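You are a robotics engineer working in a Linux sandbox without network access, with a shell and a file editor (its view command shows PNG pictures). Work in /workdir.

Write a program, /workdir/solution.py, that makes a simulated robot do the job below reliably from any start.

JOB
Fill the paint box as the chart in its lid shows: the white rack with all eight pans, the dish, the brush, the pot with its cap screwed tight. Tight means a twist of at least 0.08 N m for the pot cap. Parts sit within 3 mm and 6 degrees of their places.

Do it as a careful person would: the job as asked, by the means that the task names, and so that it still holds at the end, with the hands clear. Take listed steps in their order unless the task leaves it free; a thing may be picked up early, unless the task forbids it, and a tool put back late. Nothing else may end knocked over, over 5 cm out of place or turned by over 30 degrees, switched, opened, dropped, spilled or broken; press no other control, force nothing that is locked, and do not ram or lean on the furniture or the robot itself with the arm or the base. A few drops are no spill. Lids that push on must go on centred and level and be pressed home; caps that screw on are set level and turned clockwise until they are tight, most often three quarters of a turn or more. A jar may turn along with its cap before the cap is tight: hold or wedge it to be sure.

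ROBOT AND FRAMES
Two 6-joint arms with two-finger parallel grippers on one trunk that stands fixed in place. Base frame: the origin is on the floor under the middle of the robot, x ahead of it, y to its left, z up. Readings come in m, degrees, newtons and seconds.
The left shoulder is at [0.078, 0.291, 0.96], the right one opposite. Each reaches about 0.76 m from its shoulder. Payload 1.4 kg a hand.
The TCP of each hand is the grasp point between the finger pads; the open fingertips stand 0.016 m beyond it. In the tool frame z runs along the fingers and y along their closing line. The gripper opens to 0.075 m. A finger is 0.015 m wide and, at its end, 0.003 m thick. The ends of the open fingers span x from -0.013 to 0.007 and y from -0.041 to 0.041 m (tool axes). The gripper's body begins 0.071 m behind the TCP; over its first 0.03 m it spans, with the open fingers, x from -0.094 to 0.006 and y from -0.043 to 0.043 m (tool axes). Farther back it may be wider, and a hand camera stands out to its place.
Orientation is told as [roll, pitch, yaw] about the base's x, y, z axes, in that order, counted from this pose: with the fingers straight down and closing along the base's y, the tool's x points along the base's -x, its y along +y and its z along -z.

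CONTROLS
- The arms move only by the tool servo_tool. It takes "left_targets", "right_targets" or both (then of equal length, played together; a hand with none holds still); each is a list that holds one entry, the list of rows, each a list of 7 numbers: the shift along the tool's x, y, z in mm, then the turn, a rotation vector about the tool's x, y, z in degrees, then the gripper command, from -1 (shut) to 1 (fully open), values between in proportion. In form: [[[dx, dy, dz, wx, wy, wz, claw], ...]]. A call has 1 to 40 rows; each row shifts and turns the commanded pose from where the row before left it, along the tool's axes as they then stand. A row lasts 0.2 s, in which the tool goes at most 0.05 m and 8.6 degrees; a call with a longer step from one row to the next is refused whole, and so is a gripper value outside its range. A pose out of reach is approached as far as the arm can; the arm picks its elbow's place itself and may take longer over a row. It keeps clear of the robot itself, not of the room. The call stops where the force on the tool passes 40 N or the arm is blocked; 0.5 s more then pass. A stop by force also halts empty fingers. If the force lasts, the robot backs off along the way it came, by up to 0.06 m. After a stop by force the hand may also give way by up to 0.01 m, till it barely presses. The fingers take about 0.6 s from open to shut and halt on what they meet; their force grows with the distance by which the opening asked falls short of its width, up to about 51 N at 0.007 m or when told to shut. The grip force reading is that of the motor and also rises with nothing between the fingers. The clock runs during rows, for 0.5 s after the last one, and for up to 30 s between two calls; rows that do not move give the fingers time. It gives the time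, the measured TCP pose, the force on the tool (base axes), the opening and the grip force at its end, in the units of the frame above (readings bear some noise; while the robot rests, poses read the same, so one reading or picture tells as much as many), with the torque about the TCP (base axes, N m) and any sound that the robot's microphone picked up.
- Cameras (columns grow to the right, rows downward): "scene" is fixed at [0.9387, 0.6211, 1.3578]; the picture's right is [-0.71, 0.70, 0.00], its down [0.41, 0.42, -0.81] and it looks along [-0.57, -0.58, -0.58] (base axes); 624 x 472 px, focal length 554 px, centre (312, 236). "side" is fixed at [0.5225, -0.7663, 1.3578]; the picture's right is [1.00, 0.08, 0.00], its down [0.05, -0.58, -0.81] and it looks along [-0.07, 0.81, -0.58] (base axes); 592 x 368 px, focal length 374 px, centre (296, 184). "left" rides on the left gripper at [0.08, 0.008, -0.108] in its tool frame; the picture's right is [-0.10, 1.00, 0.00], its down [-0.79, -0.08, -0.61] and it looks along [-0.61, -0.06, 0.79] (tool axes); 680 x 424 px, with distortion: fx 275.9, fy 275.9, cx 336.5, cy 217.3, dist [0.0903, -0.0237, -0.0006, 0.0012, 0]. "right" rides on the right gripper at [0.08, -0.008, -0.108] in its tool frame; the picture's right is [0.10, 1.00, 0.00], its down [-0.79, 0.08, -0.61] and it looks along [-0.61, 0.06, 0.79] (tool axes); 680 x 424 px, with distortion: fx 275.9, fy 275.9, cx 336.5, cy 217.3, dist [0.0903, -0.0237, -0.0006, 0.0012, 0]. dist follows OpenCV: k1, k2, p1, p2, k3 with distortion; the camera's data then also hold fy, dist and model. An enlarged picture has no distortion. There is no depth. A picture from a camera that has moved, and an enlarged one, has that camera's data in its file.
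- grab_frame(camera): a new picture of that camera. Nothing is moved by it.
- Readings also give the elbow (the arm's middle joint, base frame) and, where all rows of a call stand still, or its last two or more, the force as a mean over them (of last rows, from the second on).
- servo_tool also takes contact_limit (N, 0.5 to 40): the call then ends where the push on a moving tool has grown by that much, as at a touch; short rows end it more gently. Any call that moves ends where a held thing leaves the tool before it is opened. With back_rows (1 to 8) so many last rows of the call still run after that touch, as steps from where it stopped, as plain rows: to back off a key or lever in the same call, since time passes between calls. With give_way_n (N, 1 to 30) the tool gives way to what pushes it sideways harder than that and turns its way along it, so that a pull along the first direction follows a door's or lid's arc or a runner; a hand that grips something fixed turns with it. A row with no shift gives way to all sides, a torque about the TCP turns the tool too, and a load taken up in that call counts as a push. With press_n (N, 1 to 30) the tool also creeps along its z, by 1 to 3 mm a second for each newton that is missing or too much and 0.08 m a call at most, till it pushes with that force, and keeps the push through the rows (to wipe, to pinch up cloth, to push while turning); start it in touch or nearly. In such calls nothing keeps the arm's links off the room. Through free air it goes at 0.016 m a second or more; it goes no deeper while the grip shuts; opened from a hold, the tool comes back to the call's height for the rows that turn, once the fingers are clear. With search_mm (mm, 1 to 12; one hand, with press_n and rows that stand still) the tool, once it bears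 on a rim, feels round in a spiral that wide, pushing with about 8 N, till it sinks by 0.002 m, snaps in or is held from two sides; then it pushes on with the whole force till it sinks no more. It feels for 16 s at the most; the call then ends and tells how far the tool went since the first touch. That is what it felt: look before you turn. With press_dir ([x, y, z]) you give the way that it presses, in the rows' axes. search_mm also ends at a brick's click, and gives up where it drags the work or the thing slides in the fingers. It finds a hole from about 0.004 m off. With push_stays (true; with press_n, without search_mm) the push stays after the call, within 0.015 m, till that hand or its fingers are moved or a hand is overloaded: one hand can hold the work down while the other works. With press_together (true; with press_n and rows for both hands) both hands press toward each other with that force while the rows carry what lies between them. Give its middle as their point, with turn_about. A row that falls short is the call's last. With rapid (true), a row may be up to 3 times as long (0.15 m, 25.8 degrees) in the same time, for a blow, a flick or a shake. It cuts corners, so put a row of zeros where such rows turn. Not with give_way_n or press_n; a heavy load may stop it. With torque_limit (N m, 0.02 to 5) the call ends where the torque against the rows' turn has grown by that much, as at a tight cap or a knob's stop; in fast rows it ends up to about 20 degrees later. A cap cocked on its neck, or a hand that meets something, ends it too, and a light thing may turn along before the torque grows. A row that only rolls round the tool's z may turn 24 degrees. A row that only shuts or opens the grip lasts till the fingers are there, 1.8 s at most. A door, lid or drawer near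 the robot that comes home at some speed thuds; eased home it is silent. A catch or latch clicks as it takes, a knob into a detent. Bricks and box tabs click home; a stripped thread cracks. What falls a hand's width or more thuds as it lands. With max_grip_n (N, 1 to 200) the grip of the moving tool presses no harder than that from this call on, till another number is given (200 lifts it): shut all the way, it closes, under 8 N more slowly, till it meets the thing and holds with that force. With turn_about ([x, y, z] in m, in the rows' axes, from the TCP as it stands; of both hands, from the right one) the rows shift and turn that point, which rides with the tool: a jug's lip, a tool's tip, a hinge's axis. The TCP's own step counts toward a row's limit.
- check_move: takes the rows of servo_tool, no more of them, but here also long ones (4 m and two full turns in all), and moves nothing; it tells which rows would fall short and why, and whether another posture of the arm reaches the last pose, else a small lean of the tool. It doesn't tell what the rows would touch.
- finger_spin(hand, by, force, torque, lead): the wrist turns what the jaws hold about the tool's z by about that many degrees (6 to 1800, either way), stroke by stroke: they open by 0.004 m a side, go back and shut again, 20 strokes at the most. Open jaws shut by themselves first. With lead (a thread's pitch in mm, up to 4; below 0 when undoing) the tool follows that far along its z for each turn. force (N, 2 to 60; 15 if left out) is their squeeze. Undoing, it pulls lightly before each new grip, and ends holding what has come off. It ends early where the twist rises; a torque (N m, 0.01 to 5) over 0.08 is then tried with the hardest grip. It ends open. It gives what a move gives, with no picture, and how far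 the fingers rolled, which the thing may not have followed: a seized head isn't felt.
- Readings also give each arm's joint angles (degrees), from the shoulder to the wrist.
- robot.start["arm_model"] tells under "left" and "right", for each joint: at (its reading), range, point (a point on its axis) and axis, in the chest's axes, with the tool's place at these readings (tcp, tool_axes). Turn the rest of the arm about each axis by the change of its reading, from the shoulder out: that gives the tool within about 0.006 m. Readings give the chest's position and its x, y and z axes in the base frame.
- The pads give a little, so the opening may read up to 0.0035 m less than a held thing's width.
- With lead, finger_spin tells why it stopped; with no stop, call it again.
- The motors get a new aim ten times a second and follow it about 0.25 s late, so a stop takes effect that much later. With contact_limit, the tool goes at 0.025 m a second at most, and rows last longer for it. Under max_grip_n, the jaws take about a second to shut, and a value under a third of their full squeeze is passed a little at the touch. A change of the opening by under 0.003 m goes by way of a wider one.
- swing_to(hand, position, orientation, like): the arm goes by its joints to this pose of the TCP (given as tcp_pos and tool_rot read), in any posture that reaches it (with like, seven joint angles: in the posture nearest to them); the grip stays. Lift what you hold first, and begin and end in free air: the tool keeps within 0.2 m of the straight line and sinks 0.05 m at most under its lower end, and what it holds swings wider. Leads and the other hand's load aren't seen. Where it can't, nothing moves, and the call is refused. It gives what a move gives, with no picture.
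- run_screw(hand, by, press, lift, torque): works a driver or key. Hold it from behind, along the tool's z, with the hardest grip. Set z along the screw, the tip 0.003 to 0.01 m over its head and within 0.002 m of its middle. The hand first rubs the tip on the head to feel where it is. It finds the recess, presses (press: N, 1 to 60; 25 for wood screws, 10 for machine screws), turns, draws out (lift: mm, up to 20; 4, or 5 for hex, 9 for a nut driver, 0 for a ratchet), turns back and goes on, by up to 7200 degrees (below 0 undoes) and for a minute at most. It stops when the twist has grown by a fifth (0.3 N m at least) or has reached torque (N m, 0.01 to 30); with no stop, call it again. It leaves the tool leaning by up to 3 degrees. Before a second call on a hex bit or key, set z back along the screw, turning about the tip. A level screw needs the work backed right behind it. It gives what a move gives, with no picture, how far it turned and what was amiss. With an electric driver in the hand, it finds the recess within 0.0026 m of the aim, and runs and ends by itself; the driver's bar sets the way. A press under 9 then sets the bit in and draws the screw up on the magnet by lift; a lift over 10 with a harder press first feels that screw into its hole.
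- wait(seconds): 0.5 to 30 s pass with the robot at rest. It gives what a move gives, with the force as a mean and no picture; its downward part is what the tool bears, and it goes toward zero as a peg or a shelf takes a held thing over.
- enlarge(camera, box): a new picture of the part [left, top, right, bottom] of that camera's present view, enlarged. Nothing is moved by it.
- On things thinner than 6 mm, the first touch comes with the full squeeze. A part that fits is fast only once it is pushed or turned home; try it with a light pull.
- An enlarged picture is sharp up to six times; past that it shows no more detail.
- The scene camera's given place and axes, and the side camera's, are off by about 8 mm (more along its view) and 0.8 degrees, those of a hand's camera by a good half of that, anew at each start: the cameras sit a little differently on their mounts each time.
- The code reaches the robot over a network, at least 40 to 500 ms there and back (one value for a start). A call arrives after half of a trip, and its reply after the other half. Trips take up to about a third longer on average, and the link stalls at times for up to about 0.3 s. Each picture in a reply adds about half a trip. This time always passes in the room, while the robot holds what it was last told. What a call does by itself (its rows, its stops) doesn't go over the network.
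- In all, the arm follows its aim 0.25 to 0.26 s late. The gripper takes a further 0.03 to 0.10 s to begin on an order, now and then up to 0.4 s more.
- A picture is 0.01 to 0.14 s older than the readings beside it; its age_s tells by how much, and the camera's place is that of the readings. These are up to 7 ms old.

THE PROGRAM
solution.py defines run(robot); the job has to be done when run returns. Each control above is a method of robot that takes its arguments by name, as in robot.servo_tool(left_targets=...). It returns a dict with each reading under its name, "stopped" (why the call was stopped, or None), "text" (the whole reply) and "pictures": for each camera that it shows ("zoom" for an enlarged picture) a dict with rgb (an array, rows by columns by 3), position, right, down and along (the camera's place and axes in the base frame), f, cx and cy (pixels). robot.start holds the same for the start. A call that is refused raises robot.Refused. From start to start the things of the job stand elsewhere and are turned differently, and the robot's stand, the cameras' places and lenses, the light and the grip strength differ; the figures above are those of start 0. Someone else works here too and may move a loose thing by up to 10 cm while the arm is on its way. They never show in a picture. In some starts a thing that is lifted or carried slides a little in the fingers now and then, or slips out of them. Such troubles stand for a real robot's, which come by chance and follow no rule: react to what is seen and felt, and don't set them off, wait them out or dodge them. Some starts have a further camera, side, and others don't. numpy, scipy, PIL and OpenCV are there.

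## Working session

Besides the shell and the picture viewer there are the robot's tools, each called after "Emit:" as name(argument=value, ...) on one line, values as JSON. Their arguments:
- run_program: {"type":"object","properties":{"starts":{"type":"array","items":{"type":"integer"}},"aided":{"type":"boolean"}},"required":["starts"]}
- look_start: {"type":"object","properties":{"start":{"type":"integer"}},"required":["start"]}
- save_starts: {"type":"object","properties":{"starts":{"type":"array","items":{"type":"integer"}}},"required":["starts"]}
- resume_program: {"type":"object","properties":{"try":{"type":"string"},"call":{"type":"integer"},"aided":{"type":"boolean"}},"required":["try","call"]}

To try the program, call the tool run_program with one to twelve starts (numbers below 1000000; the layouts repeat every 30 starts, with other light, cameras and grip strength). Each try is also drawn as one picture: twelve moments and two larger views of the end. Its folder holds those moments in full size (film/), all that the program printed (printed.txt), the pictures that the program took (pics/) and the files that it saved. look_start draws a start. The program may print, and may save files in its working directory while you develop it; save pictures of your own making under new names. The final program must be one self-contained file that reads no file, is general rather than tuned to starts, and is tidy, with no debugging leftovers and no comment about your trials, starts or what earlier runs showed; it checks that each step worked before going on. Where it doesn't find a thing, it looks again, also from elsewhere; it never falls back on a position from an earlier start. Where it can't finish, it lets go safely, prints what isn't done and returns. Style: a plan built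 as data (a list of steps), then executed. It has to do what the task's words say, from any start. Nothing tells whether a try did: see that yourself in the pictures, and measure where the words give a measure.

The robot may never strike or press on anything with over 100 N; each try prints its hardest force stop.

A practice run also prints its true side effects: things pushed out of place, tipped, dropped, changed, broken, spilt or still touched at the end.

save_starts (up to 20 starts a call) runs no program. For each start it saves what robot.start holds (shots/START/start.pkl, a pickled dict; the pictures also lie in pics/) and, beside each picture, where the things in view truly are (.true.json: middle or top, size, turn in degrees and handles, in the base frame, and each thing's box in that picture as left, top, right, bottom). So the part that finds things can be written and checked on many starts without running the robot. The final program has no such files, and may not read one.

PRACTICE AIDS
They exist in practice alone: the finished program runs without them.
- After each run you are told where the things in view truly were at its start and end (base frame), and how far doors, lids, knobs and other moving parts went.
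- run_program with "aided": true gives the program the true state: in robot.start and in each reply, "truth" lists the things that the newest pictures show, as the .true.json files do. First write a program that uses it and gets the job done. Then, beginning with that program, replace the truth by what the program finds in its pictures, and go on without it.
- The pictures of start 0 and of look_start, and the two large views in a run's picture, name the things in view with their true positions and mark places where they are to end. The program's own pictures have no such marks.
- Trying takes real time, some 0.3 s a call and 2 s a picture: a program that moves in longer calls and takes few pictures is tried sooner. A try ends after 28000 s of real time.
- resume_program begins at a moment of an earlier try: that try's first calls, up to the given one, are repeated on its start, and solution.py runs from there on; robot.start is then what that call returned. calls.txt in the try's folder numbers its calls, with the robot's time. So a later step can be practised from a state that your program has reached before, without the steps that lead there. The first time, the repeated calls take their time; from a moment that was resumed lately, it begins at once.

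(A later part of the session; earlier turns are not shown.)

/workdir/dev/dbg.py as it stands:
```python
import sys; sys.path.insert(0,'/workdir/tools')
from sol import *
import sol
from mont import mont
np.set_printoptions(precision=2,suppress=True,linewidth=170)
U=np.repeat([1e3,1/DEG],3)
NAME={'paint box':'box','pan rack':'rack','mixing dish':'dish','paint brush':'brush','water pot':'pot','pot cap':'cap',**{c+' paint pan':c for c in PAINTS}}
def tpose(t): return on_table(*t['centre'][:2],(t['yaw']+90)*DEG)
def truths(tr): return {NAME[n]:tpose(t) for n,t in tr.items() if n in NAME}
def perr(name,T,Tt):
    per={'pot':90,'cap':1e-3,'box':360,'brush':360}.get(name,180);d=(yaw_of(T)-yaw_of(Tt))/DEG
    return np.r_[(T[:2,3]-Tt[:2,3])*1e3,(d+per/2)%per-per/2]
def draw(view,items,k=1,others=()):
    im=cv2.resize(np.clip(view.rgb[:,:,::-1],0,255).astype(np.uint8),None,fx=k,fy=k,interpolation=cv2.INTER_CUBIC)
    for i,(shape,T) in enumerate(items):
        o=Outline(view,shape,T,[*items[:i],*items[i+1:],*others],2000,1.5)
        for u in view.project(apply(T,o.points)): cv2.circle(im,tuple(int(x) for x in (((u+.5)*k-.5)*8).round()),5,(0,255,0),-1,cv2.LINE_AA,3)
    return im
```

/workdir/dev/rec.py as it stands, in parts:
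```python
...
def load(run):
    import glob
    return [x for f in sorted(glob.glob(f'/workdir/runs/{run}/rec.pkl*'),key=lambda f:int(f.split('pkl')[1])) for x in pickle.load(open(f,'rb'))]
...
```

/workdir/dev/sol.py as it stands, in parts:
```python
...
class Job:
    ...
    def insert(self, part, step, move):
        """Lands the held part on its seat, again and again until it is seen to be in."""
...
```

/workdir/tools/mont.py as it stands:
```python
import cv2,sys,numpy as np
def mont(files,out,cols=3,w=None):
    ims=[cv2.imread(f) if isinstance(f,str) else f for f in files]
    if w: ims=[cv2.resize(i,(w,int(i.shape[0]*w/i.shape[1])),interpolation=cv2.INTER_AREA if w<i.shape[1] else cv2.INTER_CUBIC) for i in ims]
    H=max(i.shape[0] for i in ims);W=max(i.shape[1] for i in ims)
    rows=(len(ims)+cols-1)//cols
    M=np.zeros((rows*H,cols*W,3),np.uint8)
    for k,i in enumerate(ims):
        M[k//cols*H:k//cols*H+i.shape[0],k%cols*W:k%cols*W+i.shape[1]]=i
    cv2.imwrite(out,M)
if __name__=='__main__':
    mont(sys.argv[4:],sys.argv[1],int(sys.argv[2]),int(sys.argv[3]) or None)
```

Emit:
run_program(starts=[2,3,11,7], aided=true)

```text
start 2: the program ran to its end; ended at 539 s after 270 calls; force stops 0; side effects: none; picture: runs/016_start2/film.png
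truly, at the start (base frame, m): paint box middle [0.441, -0.133, 0.773], turned -87.0 degrees; pan rack middle [0.506, 0.195, 0.774], turned -93.0 degrees; yellow paint pan middle [0.305, 0.052, 0.768], turned 84.0 degrees; orange paint pan middle [0.468, 0.048, 0.768], turned 37.0 degrees; red paint pan middle [0.403, 0.181, 0.768], turned 14.0 degrees; pink paint pan middle [0.311, -0.082, 0.768], turned -121.0 degrees; purple paint pan middle [0.397, 0.041, 0.768], turned -71.0 degrees; blue paint pan middle [0.348, 0.236, 0.768], turned -56.0 degrees; green paint pan middle [0.363, 0.109, 0.768], turned 168.0 degrees; black paint pan middle [0.419, 0.088, 0.768], turned 127.0 degrees; mixing dish middle [0.62, -0.341, 0.768], turned -60.0 degrees; water pot middle [0.473, -0.363, 0.774], turned 79.0 degrees; paint brush middle [0.382, -0.4, 0.766], turned -94.0 degrees; pot cap middle [0.471, -0.44, 0.766], turned -14.0 degrees; paint box lid middle [0.553, -0.128, 0.836], turned to 110.0 degrees (shut 0.0, open 110.0); gold star middle [0.39, -0.54, 0.782], turned -91.0 degrees
truly, at the end (base frame, m): paint box middle [0.44, -0.133, 0.773], turned -87.0 degrees; pan rack middle [0.48, -0.131, 0.782], turned -87.0 degrees; yellow paint pan middle [0.305, 0.052, 0.768], turned 84.0 degrees; orange paint pan middle [0.468, 0.048, 0.768], turned 37.0 degrees; red paint pan middle [0.403, 0.181, 0.768], turned 14.0 degrees; pink paint pan middle [0.311, -0.082, 0.768], turned -121.0 degrees; purple paint pan middle [0.397, 0.041, 0.768], turned -71.0 degrees; blue paint pan middle [0.348, 0.236, 0.768], turned -56.0 degrees; green paint pan middle [0.363, 0.109, 0.768], turned 168.0 degrees; black paint pan middle [0.419, 0.088, 0.768], turned 127.0 degrees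; mixing dish middle [0.62, -0.341, 0.768], turned -60.0 degrees; water pot middle [0.416, -0.049, 0.782], turned 92.0 degrees; paint brush middle [0.393, -0.165, 0.782], turned 93.0 degrees; pot cap middle [0.416, -0.049, 0.794], turned 93.0 degrees; gold star middle [0.39, -0.54, 0.782], turned -91.0 degrees; cross beam middle [0.36, -0.685, 0.765], turned -86.0 degrees
truly, parts that move: paint box lid turns from 0 (shut) to 110 (open) degrees: 110 at the start, 110 to 110 on the way, 110 at the end
dish: the dish is not held
dish: the dish is not held

start 3: the program ran to its end; ended at 62 s after 24 calls; force stops 0; side effects: none; picture: runs/016_start3/film.png
truly, at the start (base frame, m): paint box middle [0.551, -0.056, 0.773], turned -89.0 degrees; pan rack middle [0.59, 0.209, 0.774], turned -93.0 degrees; yellow paint pan middle [0.472, 0.221, 0.768], turned -59.0 degrees; orange paint pan middle [0.432, 0.108, 0.768], turned -85.0 degrees; red paint pan middle [0.432, 0.308, 0.768], turned 147.0 degrees; pink paint pan middle [0.415, 0.04, 0.768], turned 156.0 degrees; purple paint pan middle [0.497, 0.178, 0.768], turned -80.0 degrees; blue paint pan middle [0.497, 0.268, 0.768], turned 62.0 degrees; green paint pan middle [0.516, 0.127, 0.768], turned -26.0 degrees; black paint pan middle [0.453, 0.168, 0.768], turned 14.0 degrees; mixing dish middle [0.425, -0.117, 0.768], turned -80.0 degrees; water pot middle [0.627, -0.318, 0.774], turned -4.0 degrees; paint brush middle [0.454, -0.313, 0.766], turned -118.0 degrees; pot cap middle [0.691, -0.325, 0.766], turned -81.0 degrees; paint box lid middle [0.664, -0.054, 0.836], turned to 110.0 degrees (shut 0.0, open 110.0)
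truly, at the end (base frame, m): paint box middle [0.551, -0.056, 0.773], turned -89.0 degrees; pan rack middle [0.59, 0.209, 0.774], turned -93.0 degrees; yellow paint pan middle [0.472, 0.221, 0.768], turned -59.0 degrees; orange paint pan middle [0.432, 0.108, 0.768], turned -85.0 degrees; red paint pan middle [0.432, 0.308, 0.768], turned 147.0 degrees; pink paint pan middle [0.415, 0.04, 0.768], turned 156.0 degrees; purple paint pan middle [0.497, 0.178, 0.768], turned -80.0 degrees; blue paint pan middle [0.497, 0.268, 0.768], turned 62.0 degrees; green paint pan middle [0.516, 0.127, 0.768], turned -26.0 degrees; black paint pan middle [0.453, 0.168, 0.768], turned 14.0 degrees; mixing dish middle [0.425, -0.117, 0.768], turned -80.0 degrees; water pot middle [0.627, -0.318, 0.774], turned -4.0 degrees; paint brush middle [0.454, -0.313, 0.766], turned -118.0 degrees; pot cap middle [0.691, -0.325, 0.766], turned -81.0 degrees; turntable middle [0.61, -0.495, 0.858], turned -87.0 degrees; gold star middle [0.49, -0.49, 0.782], turned -91.0 degrees
truly, parts that move: paint box lid turns from 0 (shut) to 110 (open) degrees: 110 at the start, 110 to 110 on the way, 110 at the end
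y", line 1424, in survey
    self.station(arm, lookout)
    ~~~~~~~~~~~~^^^^^^^^^^^^^^
  File "/workdir/dev/sol.py", line 1392, in station
    if np.abs(arm.posture(T) - arm.q).max() > 5 * DEG:
              ~~~~~~~~~~~~~~~^~~~~~~
TypeError: unsupported operand type(s) for -: 'NoneType' and 'float'

start 11: the program ran to its end; ended at 584 s after 282 calls; force stops 0; side effects: none; picture: runs/016_start11/film.png
truly, at the start (base frame, m): paint box middle [0.459, -0.141, 0.773], turned -87.0 degrees; pan rack middle [0.491, 0.144, 0.774], turned -85.0 degrees; yellow paint pan middle [0.333, -0.104, 0.768], turned 61.0 degrees; orange paint pan middle [0.413, 0.197, 0.768], turned -114.0 degrees; red paint pan middle [0.322, -0.043, 0.768], turned -162.0 degrees; pink paint pan middle [0.347, 0.254, 0.768], turned 1.0 degrees; purple paint pan middle [0.31, 0.036, 0.768], turned 18.0 degrees; blue paint pan middle [0.356, 0.204, 0.768], turned -179.0 degrees; green paint pan middle [0.377, 0.034, 0.768], turned -21.0 degrees; black paint pan middle [0.405, 0.103, 0.768], turned 99.0 degrees; mixing dish middle [0.494, -0.365, 0.768], turned -80.0 degrees; water pot middle [0.416, -0.36, 0.774], turned 38.0 degrees; paint brush middle [0.341, -0.321, 0.766], turned -104.0 degrees; pot cap middle [0.568, -0.368, 0.766], turned 158.0 degrees; paint box lid middle [0.572, -0.136, 0.836], turned to 110.0 degrees (shut 0.0, open 110.0); folded glasses middle [0.578, 0.07, 0.781], turned -86.0 degrees
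truly, at the end (base frame, m): paint box middle [0.459, -0.141, 0.773], turned -87.0 degrees; pan rack middle [0.499, -0.139, 0.782], turned -87.0 degrees; yellow paint pan middle [0.333, -0.104, 0.768], turned 61.0 degrees; orange paint pan middle [0.413, 0.197, 0.768], turned -114.0 degrees; red paint pan middle [0.322, -0.043, 0.768], turned -162.0 degrees; pink paint pan middle [0.347, 0.254, 0.768], turned 1.0 degrees; purple paint pan middle [0.31, 0.036, 0.768], turned 18.0 degrees; blue paint pan middle [0.356, 0.204, 0.768], turned -179.0 degrees; green paint pan middle [0.377, 0.034, 0.768], turned -21.0 degrees; black paint pan middle [0.405, 0.103, 0.768], turned 99.0 degrees; mixing dish middle [0.452, -0.171, 0.776], turned 93.0 degrees; water pot middle [0.434, -0.058, 0.782], turned 92.0 degrees; paint brush middle [0.412, -0.173, 0.782], turned -87.0 degrees; pot cap middle [0.434, -0.058, 0.794], turned -95.0 degrees; gold star middle [0.39, -0.54, 0.782], turned -91.0 degrees; cross beam middle [0.36, -0.685, 0.765], turned -86.0 degrees
truly, parts that move: paint box lid turns from 0 (shut) to 110 (open) degrees: 110 at the start, 110 to 110 on the way, 110 at the end
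dish: the dish is not held
cap: the cap or the pot is not where it should be
cap: the cap is not to be seen

start 7: the program ran to its end; ended at 239 s after 89 calls; force stops 0; side effects: pb tray on the floor; picture: runs/016_start7/film.png
truly, at the start (base frame, m): paint box middle [0.624, -0.055, 0.773], turned -95.0 degrees; pan rack middle [0.64, 0.25, 0.774], turned -86.0 degrees; yellow paint pan middle [0.57, 0.216, 0.768], turned 28.0 degrees; orange paint pan middle [0.499, 0.096, 0.768], turned 63.0 degrees; red paint pan middle [0.552, 0.348, 0.768], turned -2.0 degrees; pink paint pan middle [0.485, 0.033, 0.768], turned 166.0 degrees; purple paint pan middle [0.524, 0.265, 0.768], turned -26.0 degrees; blue paint pan middle [0.475, 0.207, 0.768], turned -122.0 degrees; green paint pan middle [0.699, 0.292, 0.768], turned 123.0 degrees; black paint pan middle [0.572, 0.154, 0.768], turned 164.0 degrees; mixing dish middle [0.6, -0.27, 0.768], turned 74.0 degrees; water pot middle [0.487, -0.048, 0.774], turned -161.0 degrees; paint brush middle [0.513, -0.218, 0.766], turned -89.0 degrees; pot cap middle [0.463, -0.139, 0.766], turned -11.0 degrees; gold star middle [0.54, -0.44, 0.782], turned -91.0 degrees
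truly, at the end (base frame, m): paint box middle [0.624, -0.055, 0.773], turned -95.0 degrees; yellow paint pan middle [0.57, 0.216, 0.768], turned 28.0 degrees; orange paint pan middle [0.499, 0.096, 0.768], turned 63.0 degrees; red paint pan middle [0.552, 0.348, 0.768], turned -2.0 degrees; pink paint pan middle [0.485, 0.033, 0.768], turned 166.0 degrees; purple paint pan middle [0.524, 0.265, 0.768], turned -26.0 degrees; blue paint pan middle [0.475, 0.207, 0.768], turned -122.0 degrees; green paint pan middle [0.699, 0.292, 0.768], turned 123.0 degrees; black paint pan middle [0.572, 0.154, 0.768], turned 164.0 degrees; mixing dish middle [0.6, -0.27, 0.768], turned 74.0 degrees; water pot middle [0.487, -0.048, 0.774], turned -161.0 degrees; paint brush middle [0.513, -0.218, 0.766], turned -89.0 degrees; pot cap middle [0.463, -0.139, 0.766], turned -11.0 degrees; gold star middle [0.54, -0.44, 0.782], turned -91.0 degrees; turntable middle [0.66, -0.445, 0.858], turned -87.0 degrees; cross beam middle [0.51, -0.585, 0.765], turned -86.0 degrees
truly, parts that move: paint box lid turns from 0 (shut) to 110 (open) degrees: 110 at the start, 110 to 110 on the way, 110 at the end
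rack: the rack is not to be seen
y", line 1424, in survey
    self.station(arm, lookout)
    ~~~~~~~~~~~~^^^^^^^^^^^^^^
  File "/workdir/dev/sol.py", line 1392, in station
    if np.abs(arm.posture(T) - arm.q).max() > 5 * DEG:
              ~~~~~~~~~~~~~~~^~~~~~~
TypeError: unsupported operand type(s) for -: 'NoneType' and 'float'
```

View /workdir/runs/016_start7/film.png

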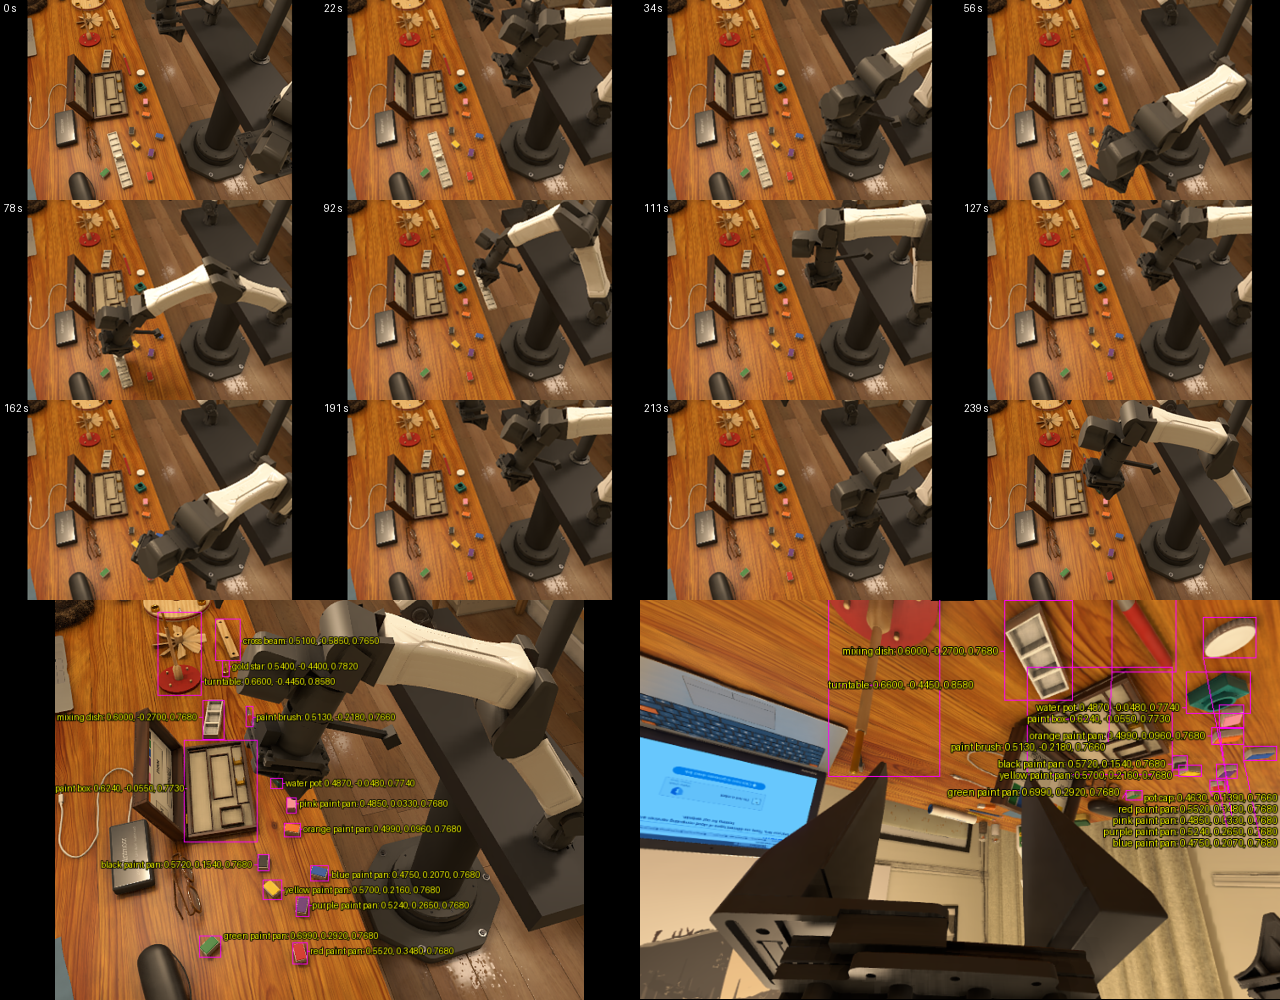

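```bash
cd /workdir; cut -c1-170 runs/016_start7/trace.txt | head -60; cat runs/016_start7/printed.txt | head; ls runs/016_start7
```

```text
[8 14]    found box [628. -50.] err [4.1 5.  0.2] z 0.773 tilt 0
[8 14]    found rack [642. 254.] err [ 2.5  4.2 -1.9] z 0.774 tilt 0
[8 14]    found dish [ 606. -263.] err [6.5 7.2 1.2] z 0.768 tilt 0
[8 14]    found stand [ 663. -426.] 
[8 14]    found brush [ 516. -211.] err [3.  6.9 1.1] z 0.766 tilt 15
[8 14]    found pot [488. -44.] err [1.1 4.4 1.3] z 0.774 tilt 0
[8 14]    found yellow [569. 221.] err [-1.2  4.6  1.6] z 0.768 tilt 0
[8 14]    found orange [500. 100.] err [ 0.7  4.1 -1.6] z 0.768 tilt 0
[8 14]    found red [549. 353.] err [-2.9  5.4  1. ] z 0.768 tilt 0
[8 14]    found pink [486.  37.] err [0.8 3.9 1.1] z 0.768 tilt 0
[8 14]    found purple [523. 270.] err [-0.7  4.9  0.9] z 0.768 tilt 0
[8 14]    found blue [475. 211.] err [-0.4  3.9  0.8] z 0.768 tilt 0
[8 14]    found cap [ 466. -134.] err [ 2.9  5.2 -0. ] z 0.766 tilt 0
[10 22]    poor stand 0.29 1.00
[10 22]    found green [697. 293.] err [-1.9  0.6  0.2] z 0.768 tilt 0
[10 22]    found black [574. 156.] err [ 1.7  1.7 -0.1] z 0.768 tilt 0
[24 62] ['yellow', 'orange', 'red', 'pink', 'purple', 'blue', 'green', 'black'] [1.6  0.87 1.78 2.66 3.83 4.4  6.38 5.3 ]
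[24 62] PICK rack left w 10.6 lean 30 cost 2.8 2.2 spot q [ 6. 62. 54. 35. 96.  8.]
[27 74]  approached True err [6.5 1.7 0.3] z 0.774 tilt 0
[28 78]   glide err [ 2.2 -0.7  4.7 -0.  -0.6 -0.1]
[33 86]   glide err [ 1.5 -0.2  5.3 -0.  -0.6 -0.1]
[33 86]  held w 11.1 in hand [-0.36 -0.02 -0.25  0.05 -0.16 -0.01]
[33 86]  set down at [ 0.4 -0. ] 0.0
[36 96]   glide err [ 1.9 -2.6  4.  -0.4 -0.4 -0.2]
[39 100]   press moved [ -7.7   6.2 -10.3   1.4   1.8  -0.2] F [0.6, -0.5, -0.8]
[40 102]    SOUND {'heard': 'thud, thud, thud'}
[42 104]    poor rack 0.07 1.00
[42 104]  set err [ 37.7 -14.4  22.8] z 0.014 tilt 0
[56 143]    poor green 0.32 1.00
[58 148]    found green [704. 294.] err [5.1 2.1 0.5] z 0.768 tilt 0
[66 169] TROUBLE the rack is not to be seen
Traceback (most recent call last):
  File "/workdir/dev/tr.py", line 82, in main
    try: body(robot,G)
         ~~~~^^^^^^^^^
  File "solution.py", line 6, in body
    job.work_through(plan);job.inspect(plan);job.withdraw()
    ~~~~~~~~~~~~~~~~^^^^^^
  File "/workdir/dev/tr.py", line 19, in f
    r=o(self,*a,**k)
  File "/workdir/dev/sol.py", line 1673, in work_through
    self.put(step)
    ~~~~~~~~^^^^^^
  File "/workdir/dev/sol.py", line 1613, in put
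    self.survey(lambda: part.known and home.known, 0)
    ~~~~~~~~~~~^^^^^^^^^^^^^^^^^^^^^^^^^^^^^^^^^^^^^^
  File "/workdir/dev/sol.py", line 1424, in survey
    self.station(arm, lookout)
    ~~~~~~~~~~~~^^^^^^^^^^^^^^
  File "/workdir/dev/sol.py", line 1392, in station
    if np.abs(arm.posture(T) - arm.q).max() > 5 * DEG:
              ~~~~~~~~~~~~~~~^~~~~~~
TypeError: unsupported operand type(s) for -: 'NoneType' and 'float'
[89 239] cpu 50
rack: the rack is not to be seen
y", line 1424, in survey
    self.station(arm, lookout)
    ~~~~~~~~~~~~^^^^^^^^^^^^^^
  File "/workdir/dev/sol.py", line 1392, in station
    if np.abs(arm.posture(T) - arm.q).max() > 5 * DEG:
              ~~~~~~~~~~~~~~~^~~~~~~
TypeError: unsupported operand type(s) for -: 'NoneType' and 'float'

calls.txt
dbg
film
film.png
pics
printed.txt
rec.pkl0
solution.py
table.png
trace.txt
```

```bash
cd /workdir; python - <<'E'
import cv2,numpy as np
a=cv2.imread('runs/016_start7/table.png');b=cv2.imread('runs/016_start2/table.png');c=cv2.imread('runs/016_start7/dbg/0008.jpg');d=cv2.imread('runs/016_start2/dbg/0008.jpg')
cv2.imwrite('view/a.png',np.vstack([np.hstack([a,b]),np.hstack([cv2.resize(x,(640,400)) for x in (c,d)])]))
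E
for s in 2 11; do echo == $s; grep -v "found\|surprise" runs/016_start$s/trace.txt | cut -c1-175 | sed 's/  */ /g'; done | head -150
```

```text
== 2
[14 32] ['yellow', 'orange', 'red', 'pink', 'purple', 'blue', 'green', 'black'] [2.49 2.7 4.34 3.56 4.21 4.02 4.55 5.46]
[14 32] PICK rack left w 23.3 lean 36 cost 3.0 4.2 q [ 5. 50. 78. 51. 54. -87.]
[17 44] approached True err [ 7.9 1.5 -0.1] z 0.774 tilt 0
[25 60] glide err [ 1.4 -0.1 4. -0. -0.5 0.1]
[25 60] held w 23.4 in hand [-0.38 0.01 -0.3 0.02 -0.2 0. ]
[27 68] sight [ 0.6 3.2 22.3 0.7 0.6 0.1] q [0.83, 0.65] true [ 0.7 2.9 21.6] yaw 0 tilt 1
[29 72] sight [-1.3 2.6 6.2 0.3 0.4 0.2] q [0.77, 0.68] true [-1.3 2. 5.6] yaw 0 tilt 1
[37 86] settle False 8 [ 0.1 -0.5 -1.1 0.2 0.1 0.1]
[40 91] press moved [-1.4 -0.6 0. -0.1 -0. -0.2] F [6.5, -4.7, 8.6]
[41 91] sight [-0.4 -0.1 0.8 -0.1 0. -0.2] q [0.74, 0.7] true [-0.4 -0. 0.6] yaw 0 tilt 0
[44 96] SEAT rack shown q0.78 c1.00 s0.71 [-0.2 -0.1 0.3 -0.2 0. -0.1] true [-0.4 -0. 0.6] yaw 0 tilt 0
[44 96] PICK dish right w 42 lean 30 cost 2.9 2.0 q [ -7. 65. 51. 43. 72. -36.]
[47 112] approached True err [10.8 1.3 0.4] z 0.768 tilt 0
[48 114] glide err [ 2.7 0.1 4.6 0.2 -0.6 0. ]
[52 120] TROUBLE the dish is not held
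[54 124] glide err [ 1.6 -0.6 6.2 -0.2 -0.6 0.2]
[55 124] PICK dish right w 42 lean 30 cost 5.0 2.0 q [ -7. 67. 48. 45. 72. -36.]
[57 127] approached True err [11.6 1.9 0.7] z 0.768 tilt 0
[58 130] glide err [ 0.9 -0.7 4. -0. -0.3 0. ]
[65 141] settle True 5 [ 0.3 -0. -0.5 0. -0.3 -0.2]
[66 142] TROUBLE the dish is not held
[69 146] PICK brush right w 11.5 lean 0 cost 1.3 1.2 q [-23. 35. 108. 41. 90. 68.]
[71 156] approached True err [11.7 2.1 0.3] z 0.766 tilt 15
[77 168] held w 11.1 in hand [-0.3 0.01 -0.2 0.02 0.28 -0. ]
[80 178] sight [-1.8 -0.1 26.1 -0.2 0.7 0.1] q [0.7, 0.82] true [-1.7 -0.4 25.5] yaw 180 tilt 15
[82 181] sight [-1.1 -0.2 13.9 0.1 0.4 0.2] q [0.66, 0.83] true [-1.7 -0.4 13.5] yaw 180 tilt 14
[86 189] press moved [-0.6 0.7 0.1 0. -0.1 0.2] F [-1.2, 0.8, 9.9]
[87 189] sight [-0.1 0.2 0.4 -0.2 0.2 0.2] q [0.6, 0.8] true [-0.6 0.5 0.5] yaw 180 tilt 14
[90 194] SEAT brush shown q0.86 c1.00 s1.00 [-0.2 -0.1 0.1 -0. -0. 0.1] true [-0.7 -0.5 0.5] yaw 180 tilt 15
[90 194] PICK pot right w 40 lean 8 cost 1.2 1.3 q [-8. 47. 82. 47. 91. 0.]
[92 204] poor stand 0.31 0.72
[92 204] approached True err [ 9. 2.2 -0.2] z 0.774 tilt 0
[98 216] glide err [ 0.6 -0.1 3.8 -0.1 -0.4 0.1]
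[98 216] held w 39.1 in hand [-0.22 0. 0.31 -0.01 -0.31 0.01]
[100 222] sight [-2.7 0.4 23.8 -0. 0.1 0.1] q [0.62, 0.69] true [-2.6 0.4 22.9] yaw 180 tilt 0
[101 224] glide err [ 0.2 -0.1 3.2 0. -0.1 0.1]
[102 224] sight [ 0.6 -1.3 8.8 0.1 0. -0.4] q [0.61, 0.67] true [ 1.3 -1.9 7.9] yaw 179 tilt 0
[108 236] press moved [-0. 0.8 0.1 0.2 0.1 0.1] F [0.8, 0.8, 8.9]
[109 236] sight [-0.1 0. 0.5 0.1 -0.7 -0.2] q [0.62, 0.66] true [ 0.4 -0.8 -0.1] yaw 179 tilt 0
[112 240] SEAT pot shown q0.83 c1.00 s0.98 [-0.1 -0.1 -0. 0. -0.2 0.2] true [ 0.4 -0.8 -0.1] yaw 180 tilt 0
[112 240] PICK cap right w 37 lean 8 cost 1.2 2.4 q [-18. 52. 76. 49. 90. -5.]
[114 253] approached True err [10.4 2.3 0. ] z 0.766 tilt 0
[121 266] held w 36.0 in hand [ 0.06 0.01 -0.22 -0.07 0.15 -0.4 ]
[123 275] sight [-0.8 -1.2 26.3 -0.5 0. -0.2] q [0.85, 0.8] true [-1.1 -0.9 26.3] yaw 0 tilt 0
[125 278] sight [-1.2 0.3 3.5 -0.4 -0. -0.1] q [0.92, 0.83] true [-2. 0.1 3.4] yaw 1 tilt 0
[129 285] press moved [ 0.2 0.2 0.1 0. 0. -0.1] F [-1.8, 0.0, 3.8]
[130 285] sight [-0. 0.5 -1.2 1. -0. -0.1] q [0.84, 0.79] true [-0.1 -1. -0.6] yaw 1 tilt 2
[140 296] sight [ 0. 0.1 -1.5 0.3 -0.4 -29.5] q [0.55, 0.59] true [ 0. -0. -2.6] yaw -118 tilt 0
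[140 296] LOG 0.0015455843179133268 [0.02 0.09 0.08 0.07 0.04 0.05 0.07 0.08] 0
[156 324] sight [ 1.2 -1.2 -4.4 0.2 0.1 -29.7] q [0.53, 0.5] true [ 0. 1. -3.6] yaw -236 tilt 0
[156 324] LOG 0.00442454558209596 [0.09 0.07 0.07 0.13 0.08 0.09 0.06 0.09] 0
[173 353] sight [ 1.6 -1.4 -5.9 0.5 0.2 -29.8] q [0.56, 0.53] true [ 0. -0. -4.6] yaw 5 tilt 0
[173 353] LOG 0.00588308185416234 [0.08 0.07 0.08 0.07 0.07 0.08 0.1 0.07] 0
[182 374] settle True 5 [-0.1 0.4 -0.3 -1.9 -0.1 0.8]
[193 387] sight [ 1.1 -0.7 -6.2 0.2 0.1 -29.6] q [0.54, 0.55] true [ 0. -0. -5.6] yaw -113 tilt 0
[193 387] LOG 0.00616779283362082 [0.08 0.07 0.09 0.07 0.06 0.06 0.08 0.03] 0
[209 415] sight [ 0.7 -0.3 -6.6 0.4 0.5 -29.7] q [0.69, 0.55] true [ 1. -0. -5.6] yaw -232 tilt 0
[209 415] LOG 0.006631222295047121 [0.09 0.07 0.06 0.09 0.05 0.07 0.09 0.08] 0
[226 444] sight [ 0.8 -0.4 -7.5 -0.2 -0. -29.2] q [0.63, 0.57] true [ 0. 0. -6.6] yaw 12 tilt 1
[226 444] LOG 0.007502402936912542 [0.06 0.08 0.07 0.08 0.02 0.07 0.08 0.11] 0
[242 471] sight [ 0.5 -0.4 -7.5 0. 0.6 -28.1] q [0.74, 0.52] true [-0. 0. -7.6] yaw 1 tilt 0
[242 471] LOG 0.007543172687732334 [0.21 0.33 0.14 0.29 0.19 0.28 0.14 0.31] 1
[259 502] sight [ 1.6 -0.9 -8.9 0.3 0.7 -28. ] q [0.69, 0.54] true [ 0. -0. -7.6] yaw 0 tilt 0
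[259 502] LOG 0.008878791098826309 [0.16 0.24 0.13 0.33 0.17 0.3 0.24 0.35] 2
[262 506] SEAT cap shown q0.79 c1.00 s1.00 [ 0.1 -0. 0.1 0.2 0.1 -0. ] true [ 0. -0. -7.6] yaw 1 tilt 0
[265 519] SEAT rack shown q0.77 c1.00 s0.99 [-0.1 0.1 0.4 -0.2 -0.5 -0.1] true [ 0.5 -0.1 0.6] yaw 0 tilt 0
[265 519] SEAT brush shown q0.89 c1.00 s0.98 [-0.2 0. -0. -0.1 -0. 0.1] true [-0.6 0.5 0.5] yaw 180 tilt 15
[265 519] SEAT pot hidden q0.76 c1.00 s0.24 [-0.5 0.2 0.2 0. 0. 0.1] true [ 1.4 0.1 -0.1] yaw 179 tilt 0
[265 519] SEAT cap shown q0.95 c1.00 s1.00 [ 0.2 -0.1 0.1 0.1 0.1 0. ] true [ 0. -0. -7.6] yaw 1 tilt 0
[268 532] SEAT rack shown q0.77 c1.00 s0.99 [-0. 0.1 0.5 -0.2 -0.7 -0.1] true [ 0.5 -0.1 0.6] yaw 0 tilt 0
[268 532] SEAT brush shown q0.91 c1.00 s0.98 [-0.2 0.1 0.1 -0.2 0. 0.1] true [-0.6 0.5 0.5] yaw 180 tilt 15
[268 532] SEAT pot hidden q0.81 c1.00 s0.30 [-0.2 0.1 0.2 0.5 -0.1 -0. ] true [ 1.4 0.1 -0.1] yaw 179 tilt 0
[268 532] SEAT cap shown q0.98 c1.00 s1.00 [ 0.1 -0. 0.2 -0. 0.2 0. ] true [ 0. -0. -7.6] yaw 1 tilt 0
[270 538] cpu 51
== 11
[14 33] ['yellow', 'orange', 'red', 'pink', 'purple', 'blue', 'green', 'black'] [1.64 3.49 4.36 2.38 4.64 4.59 5.63 5.34]
[14 33] PICK rack right w 10.6 lean 42 cost 4.4 3.1 q [ 52. 70. 42. 36. 119. 38.]
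[17 48] approached True err [-3.1 -0.6 0.3] z 0.774 tilt 0
[19 54] glide err [ 0.5 1.4 3.2 0.2 -0.3 0.3]
[25 63] settle True 5 [ 0.6 0.1 0.5 0.1 -0.8 0.1]
[27 67] held w 10.9 in hand [-0.49 0.01 0.83 -0.01 -0.7 -0. ]
[29 74] sight [-4.4 0.3 26.4 -0.1 0.1 -0.1] q [0.8, 0.71] true [-4.4 0.2 25.6] yaw 0 tilt 1
[31 77] sight [-3.3 -0.9 7. -0.2 0.6 -0.2] q [0.7, 0.68] true [-2.5 -0.9 6.6] yaw 0 tilt 1
[39 92] settle False 8 [ 1.4 1. 1.2 0.2 -0. 0.1]
[42 97] press moved [ 0.1 0.6 -0.1 0.1 0. 0.2] F [-0.7, 0.0, 7.0]
[43 97] sight [ 0.2 0. 1.3 -0. -0. -0.1] q [0.73, 0.75] true [ 0.5 -0.1 0.6] yaw 0 tilt 1
[46 102] SEAT rack shown q0.77 c1.00 s0.99 [ 0.3 0. 0.5 -0. -0.2 -0. ] true [ 0.5 -0.1 0.6] yaw 0 tilt 0
[46 102] PICK dish right w 42 lean 8 cost 1.2 1.1 q [ -8. 49. 80. 44. 88. -18.]
[48 109] approached True err [-2.6 0.2 0.6] z 0.768 tilt 0
[53 118] TROUBLE the dish is not held
[56 122] PICK dish right w 36 lean 0 cost 1.3 1.3 q [-14. 51. 77. 52. 91. 66.]
[58 130] approached True err [-3. -0.5 0.6] z 0.768 tilt 0
[65 143] glide err [ 1.3 -0. 4.7 -0. -0.4 0.2]
[65 143] held w 35.4 in hand [-0.26 0. -0.78 -0.02 -0.17 0.02]
[68 155] sight [-3. 3.5 26.2 0.6 0.7 0.1] q [0.62, 0.56] true [-2.4 3.5 25.9] yaw 180 tilt 1
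[70 158] sight [-2.1 -0.1 6.6 0.2 0.5 -0.3] q [0.53, 0.49] true [-1.6 -0.5 5.9] yaw 180 tilt 1
[75 168] press moved [-0. 0.6 0.1 0.2 0. -0.1] F [0.3, -0.9, 7.0]
[76 168] sight [-0.2 0.1 0.3 0.4 -0.2 -0.1] q [0.57, 0.54] true [-0.6 0.4 -0.1] yaw 180 tilt 0
[79 173] SEAT dish shown q0.68 c1.00 s1.00 [-0.2 0.1 0.1 0.2 -0.1 -0. ] true [-0.6 0.4 -0.1] yaw 180 tilt 0
[79 173] PICK brush right w 11.5 lean 0 cost 1.2 1.2 q [ 4. 23. 129. 29. 90. -72.]
[81 180] approached True err [-3.2 -0.5 -0.4] z 0.766 tilt 15
[86 190] held w 10.6 in hand [-0.81 0. -0.09 0.01 0.1 -0.02]
[88 194] sight [-0.9 1.4 27.1 -0. -0. 0.2] q [0.62, 0.92] true [-0.6 1.5 27.5] yaw 0 tilt 15
[90 196] sight [-1.8 -0.6 12.9 -0.1 0.3 -0.3] q [0.62, 0.9] true [-1.7 -0.4 13.5] yaw 0 tilt 14
[96 208] press moved [ 0.6 -0.1 -0.4 0. -0.1 -0. ] F [1.2, 1.6, 11.3]
[97 208] sight [-0.2 -0. -0.2 -0.2 -0.2 -0.2] q [0.48, 0.87] true [-0.6 0.5 0.5] yaw 0 tilt 15
[100 212] SEAT brush shown q0.89 c1.00 s0.99 [-0.1 -0. -0. -0.2 -0. -0.1] true [-0.6 0.5 0.5] yaw 0 tilt 15
[100 212] PICK pot right w 40 lean 8 cost 1.1 1.4 q [-11. 33. 107. 34. 96. 41.]
[102 224] approached True err [-3.1 -0.4 -0.3] z 0.774 tilt 0
[110 239] glide err [ 1. -0.1 3. -0.1 -0.5 0.2]
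[110 239] held w 39.2 in hand [-0.47 -0. 0.53 -0.02 0.33 0.02]
[112 245] sight [ 1.1 -1.5 26.6 -0. -0.1 -0.1] q [0.61, 0.64] true [ 1.3 -1.9 25.9] yaw 180 tilt 0
[114 248] sight [-1.3 -0.5 9.9 -0.4 0.1 0. ] q [0.55, 0.6] true [-0.6 -0.8 9.9] yaw 180 tilt 1
[119 258] press moved [ 0.4 0.1 0. 0. -0.1 -0. ] F [1.9, 1.6, 7.9]
[120 258] sight [-0.1 -0.4 0.3 -0.1 -0.7 -0. ] q [0.57, 0.59] true [ 0.4 -0.8 -0.1] yaw 180 tilt 0
[123 263] SEAT pot shown q0.81 c1.00 s0.99 [-0.1 -0.2 -0. 0.1 -0. 0.1] true [ 0.4 -0.8 -0.1] yaw 180 tilt 0
[123 263] PICK cap right w 37 lean 16 cost 1.7 2.6 q [-7. 58. 63. 43. 93. 7.]
[125 274] approached True err [-3. -0.3 0. ] z 0.766 tilt 0
[131 285] glide err [ 2.2 -0.5 5.1 -0.2 -0.6 0.1]
[131 285] held w 35.6 in hand [ 0.09 -0. -0.32 -0.07 -0.15 -0.15]
[133 294] sight [-1. 1.9 26.7 -0.4 0. 0.2] q [0.81, 0.85] true [-0.9 2. 27.3] yaw -187 tilt 0
[135 297] sight [ 0.6 -1.6 3.2 -0.3 0.1 -0.4] q [0.86, 0.86] true [ 0.9 -2. 3.4] yaw -188 tilt 0
[140 306] press moved [ 0.1 0.4 -0.6 0. -0.1 0.1] F [-0.5, -0.4, 3.8]
[141 306] sight [-0.1 0.9 -1.7 -0. -0.2 -0. ] q [0.9, 0.85] true [ 0. 0. -0.6] yaw -187 tilt 0
[151 318] sight [ -0.4 0.3 -1.5 0.3 0.2 -30.1] q [0.64, 0.65] true [ 0. -0. -2.6] yaw 54 tilt 0
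[151 318] LOG 0.001473332644316181 [0.1 0.1 0.09 0.1 0.09 0.06 0.11 0.07] 0
[167 346] sight [ -0.3 0.2 -2.7 0.5 0.8 -29.5] q [0.67, 0.55] true [ 0. -0. -3.6] yaw -66 tilt 0
[167 346] LOG 0.002668631685650045 [0.1 0.09 0.04 0.04 0.11 0.07 0.1 0.07] 0
[184 376] sight [ -0.3 0.1 -3.8 0.4 0.7 -29.8] q [0.65, 0.59] true [ 0. -0. -4.6] yaw -185 tilt 0
[184 376] LOG 0.003753107895745931 [0.09 0.09 0.09 0.1 0.06 0.07 0.08 0.05] 0
[200 404] sight [ -0.6 0.1 -4.4 0.2 0.9 -29.7] q [0.65, 0.54] true [ 0. -0. -5.6] yaw 56 tilt 0
[200 404] LOG 0.004432743137948645 [0.09 0.07 0.09 0.1 0.1 0.1 0.06 0.06] 0
[216 432] sight [ -0.8 0.1 -5.3 -0.1 1.4 -29.4] q [0.69, 0.56] true [ 0. -0. -5.6] yaw -63 tilt 0
[216 432] LOG 0.00534376339148571 [0.03 0.03 0.09 0.09 0.11 0.08 0.07 0.07] 0
[231 458] sight [ -0.4 0.2 -6.4 -0.3 1. -28.9] q [0.69, 0.58] true [ 0. -0. -6.6] yaw -182 tilt 0
[231 458] LOG 0.006410478466282541 [0.08 0.08 0.1 0.09 0.08 0.08 0.14 0.28] 0
[248 489] poor cap 0.10 0.95
[248 489] TROUBLE the cap or the pot is not where it should be
[275 551] TROUBLE the cap is not to be seen
[278 564] SEAT rack shown q0.64 c1.00 s0.99 [ 0.3 -0.1 0.7 -0.1 -0.6 0.1] true [ 0.5 -0.1 0.6] yaw 0 tilt 0
[278 564] SEAT dish shown q0.66 c1.00 s0.99 [-0.1 0.3 0.1 0.1 -0.9 0. ] true [-0.6 0.4 -0.1] yaw 180 tilt 0
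[278 564] SEAT brush shown q0.82 c1.00 s0.99 [-0.1 -0.1 -0. -0.1 -0.1 -0.1] true [-0.6 0.5 0.5] yaw 0 tilt 15
[278 564] SEAT pot shown q0.36 c0.42 s0.98 [-0. -0.1 -0. -0.2 -0.5 -0. ] true [ 0.4 -0.8 -0.1] yaw 179 tilt 0
[281 578] SEAT rack shown q0.78 c1.00 s0.99 [ 0.5 -0.1 0.8 -0. -0.9 0.1] true [ 0.5 -0.1 0.6] yaw 0 tilt 0
[281 578] SEAT dish shown q0.69 c1.00 s0.99 [ 0.1 0.2 0.2 0. -0.8 0.1] true [-0.6 0.4 -0.1] yaw 180 tilt 0
[281 578] SEAT brush shown q0.88 c1.00 s0.99 [-0.1 0. 0.1 -0.1 0. -0.1] true [-0.6 0.5 0.5] yaw 0 tilt 15
[281 578] SEAT pot shown q0.40 c0.48 s0.98 [ 0.3 -0.1 0.1 0. -0.5 -0.1] true [ 0.4 -0.8 -0.1] yaw 179 tilt 0
[282 584] cpu 63
```

View /workdir/view/a.png

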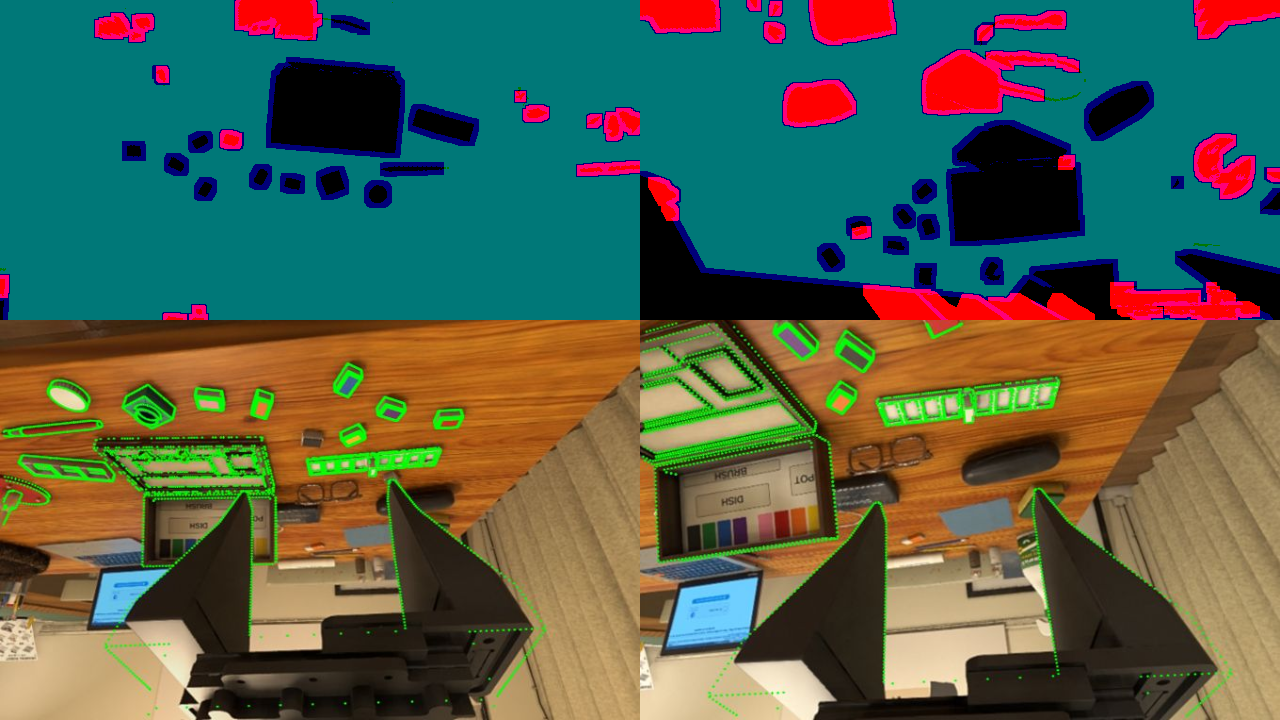

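```bash
cd /workdir; python - <<'E'
import sys; sys.path.insert(0,'dev')
from dbg import *; from rec import *
for run,ks in (('016_start2',(52,66)),('016_start11',(53,))):
    L=load(run)
    for k in ks: print(run,k,L[k][2]['right_width'],L[k][2]['right_grip_force'])
for k in range(236,248): r=L[k][2];print(k,r.get('right_torque'),r.get('right_width'),r.get('right_wrist_force'))
import glob
f=lambda run,k:cv2.resize(cv2.imread(sorted(x for x in glob.glob(f'runs/{run}/dbg/*') if int(x[-8:-4])<=k)[-1]),(680,424))
cv2.imwrite('view/a.png',np.vstack([np.hstack([f('016_start11',231),f('016_start11',248)]),np.hstack([f('016_start11',53),f('016_start2',193)])]))
E
```

```text
016_start2 52 0.0451 22.0
016_start2 66 0.045 21.7
016_start11 53 0.0451 24.9
236 [0.07, 0.0, -0.02] 0.0482 [-0.3, 0.1, 0.4]
237 [0.01, 0.03, 0.0] 0.0482 [1.7, 0.6, -1.2]
238 [0.0, 0.0, 0.01] 0.0365 [-0.1, -1.1, 0.1]
239 [0.03, 0.15, 0.15] 0.0364 [6.6, 1.7, 2.4]
240 [0.0, 0.1, 0.33] 0.036 [3.5, 0.9, 1.4]
241 [0.05, 0.15, 0.19] 0.0362 [2.8, 1.3, 2.4]
242 [0.03, 0.08, 0.34] 0.0355 [0.7, -0.3, 1.1]
243 [0.01, 0.01, 0.25] 0.0367 [-0.8, -0.1, 0.5]
244 [0.07, -0.01, 0.25] 0.0355 [-3.5, -2.4, 0.9]
245 [0.07, -0.03, 0.14] 0.0342 [-2.8, -2.3, 2.1]
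246 [0.02, 0.03, 0.08] 0.0316 [-3.8, -1.3, 2.1]
247 [0.01, -0.1, -0.03] 0.0304 [-0.9, 0.3, 0.7]
```

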